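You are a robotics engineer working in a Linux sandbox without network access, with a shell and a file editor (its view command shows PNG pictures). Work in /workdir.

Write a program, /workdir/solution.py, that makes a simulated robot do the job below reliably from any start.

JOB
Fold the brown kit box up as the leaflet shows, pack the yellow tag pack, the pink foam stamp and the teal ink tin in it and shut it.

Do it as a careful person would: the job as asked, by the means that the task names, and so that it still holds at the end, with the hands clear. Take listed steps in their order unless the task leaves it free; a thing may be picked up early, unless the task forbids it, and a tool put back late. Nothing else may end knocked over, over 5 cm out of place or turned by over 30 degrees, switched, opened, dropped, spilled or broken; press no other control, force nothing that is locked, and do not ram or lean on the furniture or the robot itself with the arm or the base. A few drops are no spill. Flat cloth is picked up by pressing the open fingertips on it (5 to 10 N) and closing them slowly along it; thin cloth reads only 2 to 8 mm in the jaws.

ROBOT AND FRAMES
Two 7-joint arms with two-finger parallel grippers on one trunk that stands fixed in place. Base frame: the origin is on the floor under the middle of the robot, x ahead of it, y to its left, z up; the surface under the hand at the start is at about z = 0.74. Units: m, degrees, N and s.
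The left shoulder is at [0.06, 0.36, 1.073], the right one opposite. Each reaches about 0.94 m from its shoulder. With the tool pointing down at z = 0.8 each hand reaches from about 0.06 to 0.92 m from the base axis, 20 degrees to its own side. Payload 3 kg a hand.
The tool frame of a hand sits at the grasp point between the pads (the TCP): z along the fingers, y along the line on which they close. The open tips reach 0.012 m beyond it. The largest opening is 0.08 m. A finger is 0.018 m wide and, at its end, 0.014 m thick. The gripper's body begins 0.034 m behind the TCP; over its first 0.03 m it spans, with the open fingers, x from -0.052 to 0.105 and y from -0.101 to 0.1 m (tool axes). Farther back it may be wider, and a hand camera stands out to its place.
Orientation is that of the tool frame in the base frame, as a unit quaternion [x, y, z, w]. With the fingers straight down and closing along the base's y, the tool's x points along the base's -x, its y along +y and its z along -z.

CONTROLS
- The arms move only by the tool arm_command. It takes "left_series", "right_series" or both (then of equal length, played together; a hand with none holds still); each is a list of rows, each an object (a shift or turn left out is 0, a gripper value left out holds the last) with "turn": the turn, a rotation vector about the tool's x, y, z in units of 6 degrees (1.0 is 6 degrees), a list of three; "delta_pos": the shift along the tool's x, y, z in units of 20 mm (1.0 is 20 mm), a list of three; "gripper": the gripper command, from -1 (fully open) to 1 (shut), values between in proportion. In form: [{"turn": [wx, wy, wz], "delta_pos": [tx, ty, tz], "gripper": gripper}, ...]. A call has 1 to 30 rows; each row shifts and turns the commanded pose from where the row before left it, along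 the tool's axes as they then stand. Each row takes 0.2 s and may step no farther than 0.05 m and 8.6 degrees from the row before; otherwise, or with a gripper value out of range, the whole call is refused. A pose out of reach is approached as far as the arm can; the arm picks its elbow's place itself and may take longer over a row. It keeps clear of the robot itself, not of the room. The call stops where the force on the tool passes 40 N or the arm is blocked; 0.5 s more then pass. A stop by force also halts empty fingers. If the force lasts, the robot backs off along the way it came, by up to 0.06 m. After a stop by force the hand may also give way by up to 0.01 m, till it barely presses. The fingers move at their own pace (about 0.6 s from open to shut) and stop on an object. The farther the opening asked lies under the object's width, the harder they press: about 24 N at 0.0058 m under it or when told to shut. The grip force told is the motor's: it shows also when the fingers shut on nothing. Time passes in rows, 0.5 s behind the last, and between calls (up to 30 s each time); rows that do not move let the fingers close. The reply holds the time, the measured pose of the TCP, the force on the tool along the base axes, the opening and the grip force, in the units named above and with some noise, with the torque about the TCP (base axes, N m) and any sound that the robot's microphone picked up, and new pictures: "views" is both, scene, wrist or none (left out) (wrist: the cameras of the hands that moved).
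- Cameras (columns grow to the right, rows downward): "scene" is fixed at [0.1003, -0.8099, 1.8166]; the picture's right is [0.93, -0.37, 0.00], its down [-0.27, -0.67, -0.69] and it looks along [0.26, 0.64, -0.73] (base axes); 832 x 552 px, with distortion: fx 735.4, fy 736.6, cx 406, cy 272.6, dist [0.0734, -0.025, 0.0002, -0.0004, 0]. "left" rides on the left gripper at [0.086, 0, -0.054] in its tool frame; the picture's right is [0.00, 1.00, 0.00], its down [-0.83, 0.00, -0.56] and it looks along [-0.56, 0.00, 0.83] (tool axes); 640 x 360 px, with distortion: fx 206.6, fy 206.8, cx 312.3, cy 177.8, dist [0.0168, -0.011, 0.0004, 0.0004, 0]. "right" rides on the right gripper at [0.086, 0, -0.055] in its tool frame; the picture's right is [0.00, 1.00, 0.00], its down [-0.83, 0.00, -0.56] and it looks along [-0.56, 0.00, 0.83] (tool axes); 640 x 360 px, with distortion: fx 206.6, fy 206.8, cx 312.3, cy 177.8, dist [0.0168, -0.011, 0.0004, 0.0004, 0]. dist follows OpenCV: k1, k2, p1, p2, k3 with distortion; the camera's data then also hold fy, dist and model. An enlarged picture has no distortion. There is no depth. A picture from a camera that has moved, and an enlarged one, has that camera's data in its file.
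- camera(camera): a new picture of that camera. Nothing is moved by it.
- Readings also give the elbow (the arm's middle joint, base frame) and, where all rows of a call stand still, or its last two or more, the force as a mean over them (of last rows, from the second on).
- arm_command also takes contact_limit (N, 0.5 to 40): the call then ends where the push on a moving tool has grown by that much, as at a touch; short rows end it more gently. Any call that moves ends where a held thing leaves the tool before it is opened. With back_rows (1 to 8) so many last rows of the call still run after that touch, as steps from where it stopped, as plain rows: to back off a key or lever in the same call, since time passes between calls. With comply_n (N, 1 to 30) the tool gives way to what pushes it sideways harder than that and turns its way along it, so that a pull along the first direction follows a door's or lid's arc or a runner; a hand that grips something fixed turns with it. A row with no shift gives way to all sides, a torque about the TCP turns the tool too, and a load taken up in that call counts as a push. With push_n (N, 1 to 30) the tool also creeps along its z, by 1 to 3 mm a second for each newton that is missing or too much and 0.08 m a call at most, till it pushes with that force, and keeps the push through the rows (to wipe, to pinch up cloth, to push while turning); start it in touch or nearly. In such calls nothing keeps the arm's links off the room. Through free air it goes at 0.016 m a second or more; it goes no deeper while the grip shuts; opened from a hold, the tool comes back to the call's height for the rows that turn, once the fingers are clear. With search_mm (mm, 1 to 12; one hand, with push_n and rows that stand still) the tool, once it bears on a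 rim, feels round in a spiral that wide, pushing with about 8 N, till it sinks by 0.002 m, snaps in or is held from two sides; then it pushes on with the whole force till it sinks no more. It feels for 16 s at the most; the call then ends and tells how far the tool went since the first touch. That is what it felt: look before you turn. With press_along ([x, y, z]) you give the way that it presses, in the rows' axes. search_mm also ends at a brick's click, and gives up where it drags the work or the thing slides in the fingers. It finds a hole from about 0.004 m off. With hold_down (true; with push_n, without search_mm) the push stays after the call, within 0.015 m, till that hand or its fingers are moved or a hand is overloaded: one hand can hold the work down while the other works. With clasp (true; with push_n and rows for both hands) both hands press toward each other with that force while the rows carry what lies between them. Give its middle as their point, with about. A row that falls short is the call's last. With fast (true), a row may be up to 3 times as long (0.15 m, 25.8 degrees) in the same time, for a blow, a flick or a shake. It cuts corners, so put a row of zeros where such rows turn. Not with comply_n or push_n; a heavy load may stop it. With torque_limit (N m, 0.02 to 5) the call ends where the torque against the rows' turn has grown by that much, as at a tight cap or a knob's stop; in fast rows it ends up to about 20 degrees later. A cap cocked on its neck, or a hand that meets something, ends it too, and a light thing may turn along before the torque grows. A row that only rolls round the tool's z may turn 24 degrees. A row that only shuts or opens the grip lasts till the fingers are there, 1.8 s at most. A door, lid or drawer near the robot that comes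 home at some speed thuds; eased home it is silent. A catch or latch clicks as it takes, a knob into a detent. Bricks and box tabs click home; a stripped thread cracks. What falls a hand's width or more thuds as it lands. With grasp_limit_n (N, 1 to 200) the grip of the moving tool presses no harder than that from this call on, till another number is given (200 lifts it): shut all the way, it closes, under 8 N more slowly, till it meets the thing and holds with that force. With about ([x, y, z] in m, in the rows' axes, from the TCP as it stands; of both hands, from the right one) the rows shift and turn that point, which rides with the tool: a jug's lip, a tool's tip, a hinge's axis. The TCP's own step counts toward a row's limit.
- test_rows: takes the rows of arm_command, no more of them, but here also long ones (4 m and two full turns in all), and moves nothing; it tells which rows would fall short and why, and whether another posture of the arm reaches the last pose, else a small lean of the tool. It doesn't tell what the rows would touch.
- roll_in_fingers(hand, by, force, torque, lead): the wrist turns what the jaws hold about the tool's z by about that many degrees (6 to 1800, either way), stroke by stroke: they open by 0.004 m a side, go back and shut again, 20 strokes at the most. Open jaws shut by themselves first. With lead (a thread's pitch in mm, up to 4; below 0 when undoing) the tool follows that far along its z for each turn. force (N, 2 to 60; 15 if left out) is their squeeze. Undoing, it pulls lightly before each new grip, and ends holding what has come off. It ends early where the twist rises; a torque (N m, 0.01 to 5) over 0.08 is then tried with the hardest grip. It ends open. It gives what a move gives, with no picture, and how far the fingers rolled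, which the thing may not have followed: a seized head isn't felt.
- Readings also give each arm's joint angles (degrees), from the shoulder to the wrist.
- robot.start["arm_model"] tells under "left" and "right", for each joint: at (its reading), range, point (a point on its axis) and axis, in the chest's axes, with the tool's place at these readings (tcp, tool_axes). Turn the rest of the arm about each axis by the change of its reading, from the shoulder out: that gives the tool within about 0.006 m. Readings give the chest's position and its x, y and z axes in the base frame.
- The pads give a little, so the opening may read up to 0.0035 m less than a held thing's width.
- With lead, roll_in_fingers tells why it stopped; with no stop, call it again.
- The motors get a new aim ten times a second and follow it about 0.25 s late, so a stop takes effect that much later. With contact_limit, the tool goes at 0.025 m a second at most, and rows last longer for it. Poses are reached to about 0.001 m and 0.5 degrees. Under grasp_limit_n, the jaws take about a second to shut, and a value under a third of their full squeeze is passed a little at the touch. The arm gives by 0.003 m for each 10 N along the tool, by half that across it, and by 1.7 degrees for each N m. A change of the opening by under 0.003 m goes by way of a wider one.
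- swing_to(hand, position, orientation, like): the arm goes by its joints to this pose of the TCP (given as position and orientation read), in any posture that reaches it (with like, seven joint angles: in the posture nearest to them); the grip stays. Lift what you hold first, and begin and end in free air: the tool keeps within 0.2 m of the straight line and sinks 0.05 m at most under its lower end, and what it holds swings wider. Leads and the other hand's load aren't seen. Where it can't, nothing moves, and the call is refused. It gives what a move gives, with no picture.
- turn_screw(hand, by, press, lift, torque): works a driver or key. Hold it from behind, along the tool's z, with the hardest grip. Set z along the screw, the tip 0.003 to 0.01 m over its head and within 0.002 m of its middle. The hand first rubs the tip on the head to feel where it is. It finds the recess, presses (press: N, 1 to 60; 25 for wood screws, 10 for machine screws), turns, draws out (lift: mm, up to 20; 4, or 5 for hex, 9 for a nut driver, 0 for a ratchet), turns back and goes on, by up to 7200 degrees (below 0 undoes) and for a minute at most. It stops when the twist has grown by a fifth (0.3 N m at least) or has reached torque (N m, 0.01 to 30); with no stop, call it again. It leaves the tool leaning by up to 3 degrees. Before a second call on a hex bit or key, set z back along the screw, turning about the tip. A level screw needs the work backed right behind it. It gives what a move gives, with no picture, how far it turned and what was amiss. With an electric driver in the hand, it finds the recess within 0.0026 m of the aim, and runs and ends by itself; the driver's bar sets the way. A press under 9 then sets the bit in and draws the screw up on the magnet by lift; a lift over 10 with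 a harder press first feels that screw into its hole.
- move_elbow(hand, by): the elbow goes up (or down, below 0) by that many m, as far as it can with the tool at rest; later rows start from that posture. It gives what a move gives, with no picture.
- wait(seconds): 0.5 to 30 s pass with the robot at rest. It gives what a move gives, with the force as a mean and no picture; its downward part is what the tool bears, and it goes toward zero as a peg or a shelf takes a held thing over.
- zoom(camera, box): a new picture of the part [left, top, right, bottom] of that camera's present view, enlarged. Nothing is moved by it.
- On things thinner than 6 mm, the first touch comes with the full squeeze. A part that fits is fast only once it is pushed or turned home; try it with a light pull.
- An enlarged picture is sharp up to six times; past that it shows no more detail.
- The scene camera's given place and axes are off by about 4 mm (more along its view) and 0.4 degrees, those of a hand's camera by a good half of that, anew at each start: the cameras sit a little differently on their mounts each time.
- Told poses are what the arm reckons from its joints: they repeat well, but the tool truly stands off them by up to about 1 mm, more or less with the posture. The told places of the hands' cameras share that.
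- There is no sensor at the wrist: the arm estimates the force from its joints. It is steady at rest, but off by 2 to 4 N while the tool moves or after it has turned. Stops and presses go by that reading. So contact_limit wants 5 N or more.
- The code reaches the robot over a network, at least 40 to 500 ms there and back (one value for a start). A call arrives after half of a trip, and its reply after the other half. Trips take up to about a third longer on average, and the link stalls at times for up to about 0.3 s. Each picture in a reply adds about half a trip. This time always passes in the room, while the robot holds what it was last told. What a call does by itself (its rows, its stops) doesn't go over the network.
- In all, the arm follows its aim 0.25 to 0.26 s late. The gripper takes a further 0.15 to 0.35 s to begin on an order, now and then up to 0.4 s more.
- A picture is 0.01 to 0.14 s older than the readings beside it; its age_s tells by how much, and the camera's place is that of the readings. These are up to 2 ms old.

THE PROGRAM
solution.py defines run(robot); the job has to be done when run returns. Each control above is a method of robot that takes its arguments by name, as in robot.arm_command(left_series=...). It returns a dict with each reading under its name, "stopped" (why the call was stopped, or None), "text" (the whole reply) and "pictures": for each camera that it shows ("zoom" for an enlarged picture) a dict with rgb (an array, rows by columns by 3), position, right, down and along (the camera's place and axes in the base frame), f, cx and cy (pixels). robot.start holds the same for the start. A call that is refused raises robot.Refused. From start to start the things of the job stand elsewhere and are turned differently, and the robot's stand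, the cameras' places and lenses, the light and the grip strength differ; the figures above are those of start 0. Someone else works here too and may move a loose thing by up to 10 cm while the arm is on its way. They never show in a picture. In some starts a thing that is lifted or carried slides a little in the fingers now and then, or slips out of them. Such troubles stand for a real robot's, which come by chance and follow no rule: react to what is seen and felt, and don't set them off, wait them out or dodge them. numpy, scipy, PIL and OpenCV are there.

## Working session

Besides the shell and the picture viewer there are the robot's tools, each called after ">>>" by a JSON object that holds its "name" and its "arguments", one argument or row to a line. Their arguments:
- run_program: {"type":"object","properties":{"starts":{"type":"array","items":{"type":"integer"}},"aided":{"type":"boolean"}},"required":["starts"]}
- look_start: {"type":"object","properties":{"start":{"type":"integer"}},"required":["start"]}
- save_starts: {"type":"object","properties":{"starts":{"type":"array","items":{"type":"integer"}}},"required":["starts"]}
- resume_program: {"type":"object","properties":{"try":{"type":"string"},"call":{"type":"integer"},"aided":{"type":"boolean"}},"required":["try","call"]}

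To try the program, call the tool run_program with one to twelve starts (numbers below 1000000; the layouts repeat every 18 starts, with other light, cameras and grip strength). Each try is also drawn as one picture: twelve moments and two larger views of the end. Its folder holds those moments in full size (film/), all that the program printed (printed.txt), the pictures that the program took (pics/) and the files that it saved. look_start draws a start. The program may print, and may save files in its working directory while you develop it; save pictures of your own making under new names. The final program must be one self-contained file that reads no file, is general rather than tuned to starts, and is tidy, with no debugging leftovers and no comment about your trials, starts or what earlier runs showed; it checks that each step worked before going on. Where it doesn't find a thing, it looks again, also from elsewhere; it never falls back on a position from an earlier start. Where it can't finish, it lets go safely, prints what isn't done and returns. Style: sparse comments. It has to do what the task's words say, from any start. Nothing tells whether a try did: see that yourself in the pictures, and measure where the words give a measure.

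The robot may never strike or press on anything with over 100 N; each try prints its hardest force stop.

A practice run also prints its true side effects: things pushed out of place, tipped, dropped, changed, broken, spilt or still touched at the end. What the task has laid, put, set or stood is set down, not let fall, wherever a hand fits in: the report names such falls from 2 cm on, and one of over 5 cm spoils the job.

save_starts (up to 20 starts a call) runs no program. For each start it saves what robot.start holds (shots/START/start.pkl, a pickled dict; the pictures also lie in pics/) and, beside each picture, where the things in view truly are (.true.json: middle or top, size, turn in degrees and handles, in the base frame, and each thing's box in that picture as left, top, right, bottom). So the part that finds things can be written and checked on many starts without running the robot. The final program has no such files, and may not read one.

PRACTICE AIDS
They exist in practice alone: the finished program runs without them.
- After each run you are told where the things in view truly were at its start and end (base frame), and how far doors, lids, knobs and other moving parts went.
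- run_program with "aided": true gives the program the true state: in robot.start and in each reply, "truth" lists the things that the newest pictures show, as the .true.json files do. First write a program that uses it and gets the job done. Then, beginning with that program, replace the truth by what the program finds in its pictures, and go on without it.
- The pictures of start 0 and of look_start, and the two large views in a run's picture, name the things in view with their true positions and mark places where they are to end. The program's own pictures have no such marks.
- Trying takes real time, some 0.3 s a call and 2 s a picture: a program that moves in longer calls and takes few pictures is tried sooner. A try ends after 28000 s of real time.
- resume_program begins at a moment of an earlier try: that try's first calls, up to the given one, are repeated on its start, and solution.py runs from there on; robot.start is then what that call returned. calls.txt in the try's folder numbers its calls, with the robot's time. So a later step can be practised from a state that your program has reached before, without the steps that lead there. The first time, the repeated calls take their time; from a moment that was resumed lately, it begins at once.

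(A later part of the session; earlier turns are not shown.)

```bash
cd /workdir; ls; ls runs | tail -20; wc -l dev/*.py; cat runs/072_start212/printed.txt; cat runs/072_start214/printed.txt
```

```text
__pycache__
dev
pics
runs
shots
solution.py
start0
066_start81
066_start84
066_start87
067_start57
068_start59
069_start60
070_start61
071_start59
072_start198
072_start200
072_start202
072_start203
072_start205
072_start206
072_start208
072_start209
072_start211
072_start212
072_start214
072_start215
   218 dev/a_base.py
    50 dev/aid.py
     8 dev/all.py
   107 dev/arm.py
    35 dev/b_card.py
   438 dev/c_steps.py
    14 dev/calls.py
    14 dev/ch.py
    12 dev/cs.py
   216 dev/d_pack.py
   238 dev/e_job.py
    10 dev/ends.py
    17 dev/eyes_fake.py
    24 dev/eyes_true.py
   392 dev/f_eyes.py
   105 dev/fake.py
    12 dev/fb.py
    21 dev/fb2.py
    15 dev/ff.py
     8 dev/hd.py
    11 dev/ib.py
   154 dev/lib0.py
    24 dev/m.py
     7 dev/mkf.py
    79 dev/pk.py
    65 dev/plan.py
     9 dev/pv.py
    55 dev/rec.py
    21 dev/recs.py
    30 dev/rect.py
    26 dev/rp.py
    12 dev/sb.py
    33 dev/scan.py
    14 dev/sheet.py
    15 dev/sl.py
   273 dev/st.py
   274 dev/st_ok_shut.py
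     2 dev/sub.py
     9 dev/t.py
     7 dev/tx.py
    19 dev/var.py
    28 dev/vb.py
     7 dev/views.py
    48 dev/vlib.py
    12 dev/x1.py
    17 dev/x2.py
    18 dev/x3.py
    24 dev/x4.py
  3247 total
carry: stopped in row 2 (left hand): the force on the tool passed its limit at 40 N (the readings are from after the stop); the commanded pose is now the measured one
carry: stopped in row 2 (left hand): the force on the tool passed its limit at 40 N (the readings are from after the stop); the commanded pose is now the measured one
carry: stopped in row 2 (left hand): the force on the tool passed its limit at 40 N (the readings are from after the stop); the commanded pose is now the measured one
shut: the lid is half shut
carry: stopped in row 2 (left hand): the force on the tool passed its limit at 40 N (the readings are from after the stop); the commanded pose is now the measured one
shut: the box is not to be seen
carry: stopped in row 2 (left hand): the force on the tool passed its limit at 52 N (the readings are from after the stop); the commanded pose is now the measured one
shut: the box is not to be seen
carry: stopped in row 2 (left hand): the force on the tool passed its limit at 44 N (the readings are from after the stop); the commanded pose is now the measured one
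carry: stopped in row 2 (left hand): the force on the tool passed its limit at 51 N (the readings are from after the stop); the commanded pose is now the measured one
carry: stopped in row 2 (left hand): the force on the tool passed its limit at 40 N (the readings are from after the stop); the commanded pose is now the measured one
shut: the box is not to be seen
Giving up: the step 'shut' did not hold. Not done: shutting the lid.
pack: the board is out of view
pack: the board is out of view
pack: the board is out of view
pack: the board is out of view
pack: the board is out of view
pack: the board is out of view
pack: the board is out of view
pack: the board is out of view
pack: the board is out of view
pack: the board is out of view
Giving up: the pink foam stamp is not in the box. Not done: packing, shutting the lid.
```

```bash
cd /workdir/dev; cat e_job.py
```

```text
# ---------------------------------------------------------------- the job

OPENED = {"back wall": 42, "lid": 11}       # where the raised lid comes to rest


class Job:
    def __init__(self, robot):
        self.rig = Rig(robot)
        self.eyes = Eyes(self.rig)
        self.fold, self.packer = Folder(self.rig, self.eyes), Packer(self.rig, self.eyes)
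        self.views, self.lid_moved = [], False

    def stand_back(self, **views):
        """Lift the hands clear, take them to their viewing poses and set the elbows."""
        rig = self.rig
        try:
            for hand in views:
                rig.ease(hand)
            if (rig.aimed("left").tip[:2] > (0.04, 0.22)).all():
                self.packer.withdraw()
            rig.go(**{hand: above(rig.aimed(hand), max(0, 0.085 - rig.aimed(hand).tip[2])) for hand in views})
            rig.go(hold=1, **views)
        except Hitch as hitch:
            print(f"on the way to a view: {hitch}")
            for hand, view in views.items():
                with suppress(Hitch):
                    rig.go(**{hand: moved(rig.aimed(hand), dz=max(0.01, 0.1 - rig.aimed(hand).tip[2]), width=OPEN)})
                rig.swing(hand, view)
        for hand in views:
            rig.settle(hand, clear=True)

    def box_views(self, rise=0.0, nearer=0.0):
        x, up = np.clip(0.53 - self.rig.origin[0], -0.01, 0.07) - nearer, self.lid_moved
        self.stand_back(left=touch((x, 0.11 + rise / 2, 0.16 + rise), outward("left", 3), OPEN),
                        right=touch((x, -0.2 - 0.1 * up - rise / 2, 0.16 + 0.04 * up + rise), outward("right", 3), OPEN))
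        return self.eyes.look(*HANDS)

    def survey(self, *outcomes):
        """Find the box and its hinge angles, if need be from higher up."""
        for rise in (0, 0.05, 0.1):
            try:
                self.views = self.box_views(rise)
            except Hitch as hitch:
                print(f"looking at the box: {hitch}")
                continue
            if self.eyes.locate(self.views, outcomes):
                return
        raise Hitch("the box is not to be seen")

    def seek(self, *names):
        """Look for these items from one place after another; tells whether all were seen."""
        rig, missing = self.rig, set(names)
        for x, y, z, lean in ((0.56, 0.33, 0.18, -22), (0.52, 0.2, 0.16, -8), (0.6, 0.38, 0.12, -15), (0.56, 0.05, 0.18, 0)):
            if missing:
                tip = rig.axes.T @ ((x, y, BOARD_Z + z) - rig.origin)
                self.stand_back(left=touch(np.minimum(tip, (0.07, 1, 1)), outward("left", lean), OPEN))
                missing -= self.eyes.find_items(self.eyes.look("left"))
        return not missing

    def seek_fallen(self, name):
        """Look straight down along the board, and again from right above what is found."""
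        def found(x, y):
            camera = np.clip((x, y, 0.21), (-0.07, 0.04, 0), (0.06, 0.42, 1))
            self.stand_back(left=touch(camera, outward("left", -10), OPEN, CAMERA))
            return self.eyes.find_fallen(*self.eyes.look("left"), name)
        return any(found(0, y) and all(found(*self.packer.prism(name).centre[:2]) for _ in range(2)) for y in (EAR_Y, 0.23, 0.38))

    def check_item(self, name):
        """An item that is not recognised, or that keeps being missed, may have fallen on another face."""
        self.survey(*[OPENED] * self.lid_moved)
        seen = name in self.eyes.find_items(self.views[:1]) or name not in self.eyes.fallen and self.seek(name)
        if not seen or self.packer.misses > 1:
            if not (self.seek_fallen(name) or self.seek(name)):
                raise Hitch(f"the {name} is not to be seen")
        print("item", name, item_error(self.eyes, name), (self.packer.prism(name).centre * 1000).round())  #D

    def loosen(self):
        """Let go of whatever the fingers press on, without dragging or dropping it."""
        if self.packer.holding():
            self.packer.lower(above(self.rig.aimed("left"), 0.008 - self.rig.aimed("left").tip[2]))
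        for hand in HANDS:
            if self.rig.reply[hand + "_finger_force"] > 2 and self.rig.width(hand) > 0.001:
                with suppress(Hitch):
                    self.rig.release(hand, min(OPEN, max(0.03, self.rig.width(hand) + 0.01)))

    def attempt(self, name, act, done, look, tries=3):
        """Act and look until it is done; tells whether it is."""
        for _ in range(tries):
            if done():
                break
            stage(self.rig, name)  #D
            try:
                act()
            except Hitch as hitch:
                print(f"{name}: {hitch}")
                self.loosen()
            stage(self.rig, name + ">", **AFTER.get(name, {}))  #D
            look()
            log(self.rig, "== " + name + " " + pose_error(self.eyes), None)  #D
        return done()

    def crease(self, name, act, station, least, *outcomes, sound=""):
        """A folding step at its station: done when these hinges rest beyond their least angles and its sound was heard."""
        def act_there():
            station()
            stage(self.rig, name)  #D
            act()

        def done():
            return all(self.eyes.angle[hinge] > angle for hinge, angle in least.items()) and sound in self.rig.heard

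        def look():
            self.survey(*outcomes)
            if not done():
                self.eyes.locate(self.views + self.box_views(nearer=0.07), outcomes, (0,))
        if not self.attempt(name, act_there, done, look, 5):
            raise Hitch(f"the step '{name}' did not hold")

    def inset(self):
        edge, axes = self.eyes.board
        return (self.rig.origin - edge) @ axes[:, 0]

    def line(self, inset, y):
        """Where the line this far in from the board's near edge has this y."""
        (x0, y0, _), (s, c) = self.eyes.board[0], sincos(heading(self.eyes.board[1]))
        return x0 + (inset - (y - y0) * s) / c

    def handy_x(self, y, to_leaflet):
        farthest = min(self.line(self.eyes.leaflet - to_leaflet, y + dy) for dy in (-0.2, 0.13))
        return max(min(0.56, farthest), *(self.line(0.1, y + dy) for dy in (-0.08, 0.08)))

    def station(self, hand, side, x, y, yaw, near=0.01):
        """Each group of steps has a place where the arms reach well and keep clear of each other; gives the way to get there."""
        rig, origin = self.rig, np.array([x, y, BOARD_Z])
        return lambda: self.attempt("carry", lambda: self.fold.carry(hand, side, origin, yaw),
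                                    lambda: np.linalg.norm(rig.origin - origin) < near and abs(heading(rig.axes) - yaw) < 4, self.survey)

    def begin(self):
        eyes = self.eyes
        views = eyes.look(*HANDS, pictures=self.rig.robot.start["pictures"])
        if not eyes.find_blank(views, 0.2):
            views = self.box_views(0.15)
            if not eyes.find_blank(views, 0.25):
                raise Hitch("the blank is not to be seen")
        closer = self.box_views()
        if not (eyes.find_blank(views + closer, 0) or eyes.find_blank(closer, 0.15)):
            raise Hitch("the blank is not to be seen")
        log(self.rig, "== begin " + pose_error(eyes), None)  #D
        eyes.find_board(views + closer)
        print("board", ((eyes.board[0] - self.rig.origin) @ self.rig.axes * 1000).round(), round(heading(eyes.board[1]) - heading(self.rig.axes), 1), round(eyes.leaflet, 3), round(eyes.board_end, 3))  #D
        self.home_y, self.home_yaw = self.rig.origin[1], heading(eyes.board[1])
        if not self.seek(*ITEMS):
            raise Hitch("not all the items are to be seen")

    def make_room(self):
        for name in ITEMS:
            if not self.attempt("park", lambda: self.packer.move(name), lambda: not self.packer.in_the_way(name), lambda: self.check_item(name), 8):
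                raise Hitch(f"the {name} lies in the way")

    def sides(self):
        def station():
            self.attempt("shove", lambda: self.fold.shove(self.inset() - 0.1), lambda: self.inset() < 0.108, self.survey)
        for end, act in (("far", self.fold.far_side), ("near", self.fold.near_side)):
            self.crease(f"{end} side", act, station, {f"{end} side": 70}, {f"{end} side": 85, f"{end} front ear": -12, f"{end} back ear": -12})

    def tray_station(self):
        y = min(self.home_y, -0.04)
        return self.station("right", 1, self.handy_x(y, 0.212), y, max(self.home_yaw, 0))

    def front_ears(self):
        ears = ("far front ear", "near front ear")
        self.crease("front ears", self.fold.front_ears, self.tray_station(), dict.fromkeys(ears, 70), dict.fromkeys(ears, 86))

    def front_wall(self):
        self.rig.heard = ""
        self.crease("front wall", self.fold.front_wall, self.tray_station(), {"front wall": 70},
                    LATCHED, {"front wall": 46, "wall top": 54, "inner wall": 58}, sound="click")
        self.eyes.fixed = LATCHED
        self.eyes.locate(self.views)

    def back_ears(self):
        ears = ("far back ear", "near back ear")
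        self.crease("back ears", self.fold.back_ears, self.tray_station(), dict.fromkeys(ears, 75), dict.fromkeys(ears, 90))

    def wings_and_flap(self):
        y = min(self.home_y + 0.1, 0.06)
        station = self.station("left", 1, self.line(0.097, y - 0.2), y, min(self.home_yaw, 0))
        self.crease("far wing", self.fold.far_wing, station, {"far wing": 38}, {"far wing": 54})
        self.crease("near wing", self.fold.near_wing, station, {"near wing": 38}, {"near wing": 54})
        station = self.station("left", -1, self.handy_x(y, 0.182), y, 0, 0.025)
        self.crease("flap", self.fold.start_flap, station, {"flap": 22}, {"flap": 41})
        self.crease("flap crease", self.fold.crease_flap, station, {"flap": 76}, {"flap": 90})

    def lid_station(self, near):
        y = max(self.home_y - 0.14, -0.075)
        return self.station("left", -1, self.handy_x(y, 0.182), y, 3, near)

    def back_wall(self):
        def act():
            self.lid_moved = True
            self.fold.back_wall()
        self.crease("back wall", act, self.lid_station(0.01), {"back wall": 25}, OPENED)

    def pack(self):
        packer = self.packer
        for name in ITEMS:
            self.attempt("pack", lambda: packer.move(name, ITEMS[name].slot), lambda: packer.packed(name), lambda: self.check_item(name), 10)
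            if not packer.inside(name):
                raise Hitch(f"the {name} is not in the box")

    def shut(self):
        def act():
            if self.eyes.angle["lid"] > 30:
                raise Hitch("the lid is half shut")
            self.fold.shut()
        self.crease("shut", act, self.lid_station(0.025), {"back wall": 82, "lid": 85, "far wing": 60, "near wing": 60}, SHUT, OPENED, {"back wall": 70, "lid": 40})

    def run(self):
        stages = {"finding the things": self.begin, "making room": self.make_room, "sides up": self.sides, "front ears in": self.front_ears,
                  "front wall up and latched": self.front_wall, "back ears in": self.back_ears, "wings and flap up": self.wings_and_flap,
                  "back wall up": self.back_wall, "packing": self.pack, "shutting the lid": self.shut}
        for index, work in enumerate(stages.values()):
            try:
                work()
            except Hitch as hitch:
                print(f"Giving up: {hitch}. Not done: {', '.join(list(stages)[index:])}.")
                self.loosen()
                for hand in HANDS:
                    with suppress(Hitch):
                        self.rig.go(**{hand: above(self.rig.aimed(hand), max(0, 0.16 - self.rig.aimed(hand).tip[2]))})
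                return
        print("The box is folded, packed and shut.")


def run(robot):
    Job(robot).run()
```

```bash
cd /workdir/dev; cat a_base.py b_card.py
```

```text
"""Fold the kit box, pack the three items and shut it.

Most poses are given in the box frame: origin under the middle of the box's base, on the work board;
X toward the far side, Y toward the front wall, Z up. Lengths in m, angles in degrees.
"""
from collections import namedtuple
from contextlib import suppress
from itertools import product

import cv2
import numpy as np
from scipy.optimize import least_squares
from scipy.spatial.transform import Rotation
from scipy.stats import theilslopes

HANDS = ("left", "right")
SIDE = {"left": 1, "right": -1}
EX, EY, EZ = np.eye(3)
BOARD_Z = 0.746
TIP = 0.0123                                # fingertips beyond the TCP
FINGER, HALF_FINGER = 0.0137, 0.0085        # a fingertip's thickness and half width
OPEN = 0.08
CAMERA = (0.086, 0, -0.055 - TIP)           # in tool axes from the fingertips
LEFT_SHOULDER = np.array([0.06, 0.36, 1.073])
SWIVEL = {"left": 0, "right": 36}           # the right elbow stands out, so that the forearms clear each other


class Hitch(Exception):
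    """A step did not go as meant."""


# ---------------------------------------------------------------- poses

Pose = namedtuple("Pose", "tip R width")    # tip: the middle between the fingertips


def rot(axis, deg):
    return cv2.Rodrigues(np.asarray(axis, float) * np.radians(deg))[0]


def sincos(deg):
    return np.sin(np.radians(deg)), np.cos(np.radians(deg))


def heading(R):
    return np.degrees(np.arctan2(R[1, 0], R[0, 0]))


def arc(start, end, step=7):
    return np.linspace(start, end, int(abs(end - start) / step) + 2)[1:]


def facing(azimuth, lean=0):
    """Fingers down, the camera toward the azimuth, the hand leaning to the camera's side."""
    return rot(EZ, azimuth) @ rot(EY, lean) @ np.diag([1.0, -1.0, -1.0])


def outward(hand, lean, roll=0, twist=0):
    """Closing along X and leaning away from the other hand."""
    return rot(EZ, twist) @ rot(EY, roll) @ facing(90 * SIDE[hand], lean)


def touch(point, R, width=None, spot=(0, 0, 0)):
    """The pose that puts a spot of the fingers (tool axes, from the tips' middle) on a point."""
    return Pose(np.array(point, float) - R @ np.array(spot, float), R, width)


def moved(pose, dx=0.0, dy=0.0, dz=0.0, width=None):
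    return Pose(pose.tip + (dx, dy, dz), pose.R, pose.width if width is None else width)


def above(pose, dz):
    return moved(pose, dz=dz)


# ---------------------------------------------------------------- arms

class Rig:
    """Moves the hands through poses of the box frame."""

    def __init__(self, robot):
        self.robot, self.reply = robot, robot.start
        self.origin, self.axes = np.array([0.6, 0, BOARD_Z]), np.eye(3)     # the middle of the work space, till the box is found
        self.aim = {hand: self.tcp(hand) for hand in HANDS}
        self.heard = ""

    def call(self, name, **args):
        try:
            reply = getattr(self.robot, name)(**args)
        except self.robot.Refused as refusal:
            raise Hitch(f"{name} was refused: {refusal}") from refusal
        self.reply = {**self.reply, **reply}
        self.heard += "".join(line for line in reply["text"].splitlines() if line.startswith("heard"))
        return reply

    def tcp(self, hand):
        return np.array(self.reply[hand + "_position"]), Rotation.from_quat(self.reply[hand + "_orientation"]).as_matrix()

    def width(self, hand):
        return self.reply[hand + "_width"]

    def force(self, hand):
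        return self.axes.T @ self.reply[hand + "_force"]

    def to_box(self, p, R):
        return Pose(self.axes.T @ (p + TIP * R[:, 2] - self.origin), self.axes.T @ R, None)

    def to_base(self, pose):
        R = self.axes @ pose.R
        return self.origin + self.axes @ pose.tip - TIP * R[:, 2], R

    def aimed(self, hand):
        return self.to_box(*self.aim[hand])

    def measured(self, hand):
        return self.to_box(*self.tcp(hand))

    def rows(self, ways, step, turn):
        """Rows that take the hands through their ways in step with each other."""
        rows, at = {hand: [] for hand in ways}, dict(self.aim)
        for i in range(max(map(len, ways.values()))):
            legs = {}
            for hand, way in ways.items():
                pose = way[min(i, len(way) - 1)]
                p, R = self.to_base(pose)
                legs[hand] = (p - at[hand][0], Rotation.from_matrix(at[hand][1].T @ R).as_rotvec(degrees=True), pose.width)
            count = max(max(np.linalg.norm(shift) / step, np.linalg.norm(spin) / turn) for shift, spin, _ in legs.values())
            count = max(1, int(np.ceil(count - 1e-6)))
            for hand, (shift, spin, width) in legs.items():
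                p, R = at[hand]
                for _ in range(count):
                    row = {"delta_pos": (R.T @ shift / count / 0.02).tolist(), "turn": (spin / count / 6).tolist()}
                    if width is not None:
                        row["gripper"] = float(np.clip(1 - 2 * width / OPEN, -1, 1))
                    rows[hand].append(row)
                    R = R @ Rotation.from_rotvec(spin / count, degrees=True).as_matrix()
                at[hand] = (p + shift, R)
        return rows, at

    def go(self, left=None, right=None, step=0.04, turn=8.0, hold=0, **options):
        """Each hand follows its pose or list of poses; then it rests for `hold` rows."""
        ways = {hand: way if isinstance(way, list) else [way] for hand, way in zip(HANDS, (left, right)) if way is not None}
        rows, end = self.rows(ways, step, turn)
        series = {hand + "_series": way + [{"delta_pos": [0, 0, 0]}] * hold for hand, way in rows.items()}
        for first in range(0, len(next(iter(series.values()))), 30):
            reply = self.call("arm_command", **{name: way[first:first + 30] for name, way in series.items()}, **options)
            short = [line for line in reply["text"].splitlines() if "short by" in line]
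            if reply["stopped"] or short:
                self.aim.update({hand: self.tcp(hand) for hand in (HANDS if reply["stopped"] else ways)})
                raise Hitch(reply["stopped"] or short[0])
        self.aim = end
        for hand in ways:  #D
            if np.linalg.norm(self.tcp(hand)[0] - end[hand][0]) > 0.0025 + 0.0005 * np.linalg.norm(self.force(hand)):  #D
                print("MISS", getattr(self.robot, "i", 0), hand, ((self.measured(hand).tip - self.aimed(hand).tip) * 1000).round(1), self.force(hand).round())  #D

    def wait(self, seconds):
        self.call("wait", seconds=seconds)

    def ease(self, hand):
        """Stop pressing, gently."""
        if np.linalg.norm(self.force(hand)) > 6:
            self.go(step=0.003, **{hand: self.measured(hand)})

    def bear(self, hand, newtons):
        """Bring a downward press to about this force."""
        self.go(step=0.002, hold=1, **{hand: above(self.aimed(hand), np.clip(0.0003 * (self.force(hand)[2] - newtons), -0.004, 0.004))})

    def release(self, hand, width):
        self.ease(hand)
        self.go(hold=2, grasp_limit_n=200, **{hand: moved(self.aimed(hand), width=width)})

    def chain(self, hand, joints):
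        """The TCP, the tool's axes and the elbow's outward swivel at these joint angles (chest axes)."""
        model = self.robot.start["arm_model"][hand]
        R, t, points = np.eye(3), np.zeros(3), []
        for point, axis, change in zip(np.array(model["point"]), model["axis"], np.subtract(joints, model["at"])):
            points.append(R @ point + t)
            turn = rot(axis, change)
            R, t = R @ turn, R @ (point - turn @ point) + t
        reach, elbow = points[4] - points[0], points[3] - points[0]
        across = np.cross(EZ, reach)
        swivel = np.arctan2(SIDE[hand] * elbow @ across, elbow @ np.cross(reach / np.linalg.norm(reach), across))
        return R @ model["tcp"] + t, R @ np.array(model["tool_axes"]).T, np.degrees(swivel)

    def swivel(self, hand):
        return self.chain(hand, self.reply[hand + "_joint angles"])[2]

    def swing(self, hand, pose):
        """Go to the pose by the joints, into an untwisted posture with the elbow on its usual side; the hand must be well clear."""
        now, swivel, (p, R) = np.array(self.reply[hand + "_joint angles"]), SWIVEL[hand] / 2, self.to_base(pose)
        target = p + self.chain(hand, now)[0] - self.tcp(hand)[0]
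        low, high = np.array(self.robot.start["arm_model"][hand]["range"]).T

        def error(joints):
            p2, R2, swivel2 = self.chain(hand, joints)
            return np.r_[5 * (p2 - target), Rotation.from_matrix(R2.T @ R).as_rotvec(), np.radians(swivel2 - swivel)]
        guess = np.clip([30 - swivel, 10 + swivel / 2, 1.5 * swivel, now[3], -0.7 * swivel, now[5], now[6]], low + 1, high - 1)
        like = least_squares(error, guess, bounds=(low, high), max_nfev=40).x
        reply = self.call("swing_to", hand=hand, position=p.tolist(), orientation=Rotation.from_matrix(R).as_quat().tolist(), like=like.tolist())
        if reply["stopped"]:
            self.aim = {h: self.tcp(h) for h in HANDS}
            raise Hitch(reply["stopped"])
        self.aim[hand] = p, R

    def settle(self, hand, clear=False):
        """In free air: draw the reckoned aim toward the reading, since rows are relative, and set the elbow."""
        (p, R), (p2, R2) = self.aim[hand], self.tcp(hand)
        weight = 1 if np.linalg.norm(p2 - p) > 0.002 else 0.5
        self.aim[hand] = p + weight * (p2 - p), Rotation.from_matrix([R, R2]).mean([1 - weight, weight]).as_matrix()
        swivel = SWIVEL[hand]
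        twisted = abs(self.reply[hand + "_joint angles"][2] - 1.5 * swivel) > 70
        if clear and (twisted or self.swivel(hand) < swivel - 24):
            with suppress(Hitch):
                self.swing(hand, self.aimed(hand))
        now = self.swivel(hand)
        if abs(now - swivel) > 6 and (abs(now) > 12 or swivel * now > 0):
            self.call("move_elbow", hand=hand, by=float(0.3 * (sincos(swivel)[1] - sincos(now)[1]) + 0.02 * (swivel == 0)), **({"deg": swivel + 8 * np.sign(now) * (swivel == 0)} if getattr(self.robot, "fake", 0) is True else {}))
            print("elbow", hand, round(now), round(self.swivel(hand)), np.round(self.reply[hand + "_joint angles"][:3]))  #D


# ---------------------------------------------------------------- the box

HALF = 0.0015                               # half the card's thickness; the creases lie at this height
SIDE_X, SIDE_LENGTH, EAR_Y = 0.0914, 0.0535, 0.078
FRONT_Y, FRONT_HALF, FRONT_CHAIN = 0.0818, 0.089, 0.1147
BACK_Y, WALL, LID = -0.0815, 0.053, 0.153
WING_X, WING, FLAP_Y, FLAP = 0.0874, 0.0453, -0.2875, 0.0475

Panel = namedtuple("Panel", "parent outward crease outline")


def panel(parent, outward, crease, half, flip=None):
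    """Outlines are in mm: of a paired panel, to be flipped; else the +X half of a symmetric one."""
    half = np.array(half) / 1000
    return Panel(parent, outward, crease, np.r_[half, half[::-1] * (-1, 1)] if flip is None else half * flip)


PANELS = {"base": panel(None, EY, 0, [(91.4, -81.5), (91.4, 81.8)]),
          "front wall": panel("base", EY, FRONT_Y, [(91.4, 81.8), (93.3, 86), (93.3, 134.8)]),
          "wall top": panel("front wall", EY, 0.1348, [(88.5, 134.8), (88.3, 141.4)]),
          "inner wall": panel("wall top", EY, 0.1414, [(88.3, 141.4), (86.3, 193.2), (68, 193.2), (66, 196.2), (35, 196.2), (33, 193.2)]),
          "back wall": panel("base", -EY, -BACK_Y, [(91.8, -134.6), (91.8, -81.5)]),
          "lid": panel("back wall", -EY, 0.1346, [(87.4, -287.5), (87.4, -134.6)]),
          "flap": panel("lid", -EY, -FLAP_Y, [(70.4, -334.4), (82.4, -291), (82, -287.5)])}
for _end, _x in (("far", 1), ("near", -1)):
    PANELS[f"{_end} side"] = panel("base", _x * EX, SIDE_X, [(91.4, -78), (145, -78), (145, 78), (91.4, 78)], (_x, 1))
    PANELS[f"{_end} wing"] = panel("lid", _x * EX, WING_X, [(87.4, -283), (132.7, -266), (132.7, -192), (123.5, -174), (115, -160),
                                                            (105, -150), (96.5, -144.5), (87.4, -142.5)], (_x, 1))
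    for _ear, _y in (("front", 1), ("back", -1)):
        PANELS[f"{_end} {_ear} ear"] = panel(f"{_end} side", _y * EY, EAR_Y, [(95.5, 78), (143, 78), (143, 119), (133, 139), (95.5, 139)], (_x, _y))
HINGES = list(PANELS)[1:]
LATCHED = {"far side": 90, "near side": 90, "far front ear": 90, "near front ear": 90, "front wall": 90, "wall top": 83, "inner wall": 96}
SHUT = {"back wall": 90, "lid": 91, "far wing": 88, "near wing": 88, "flap": 90}
```

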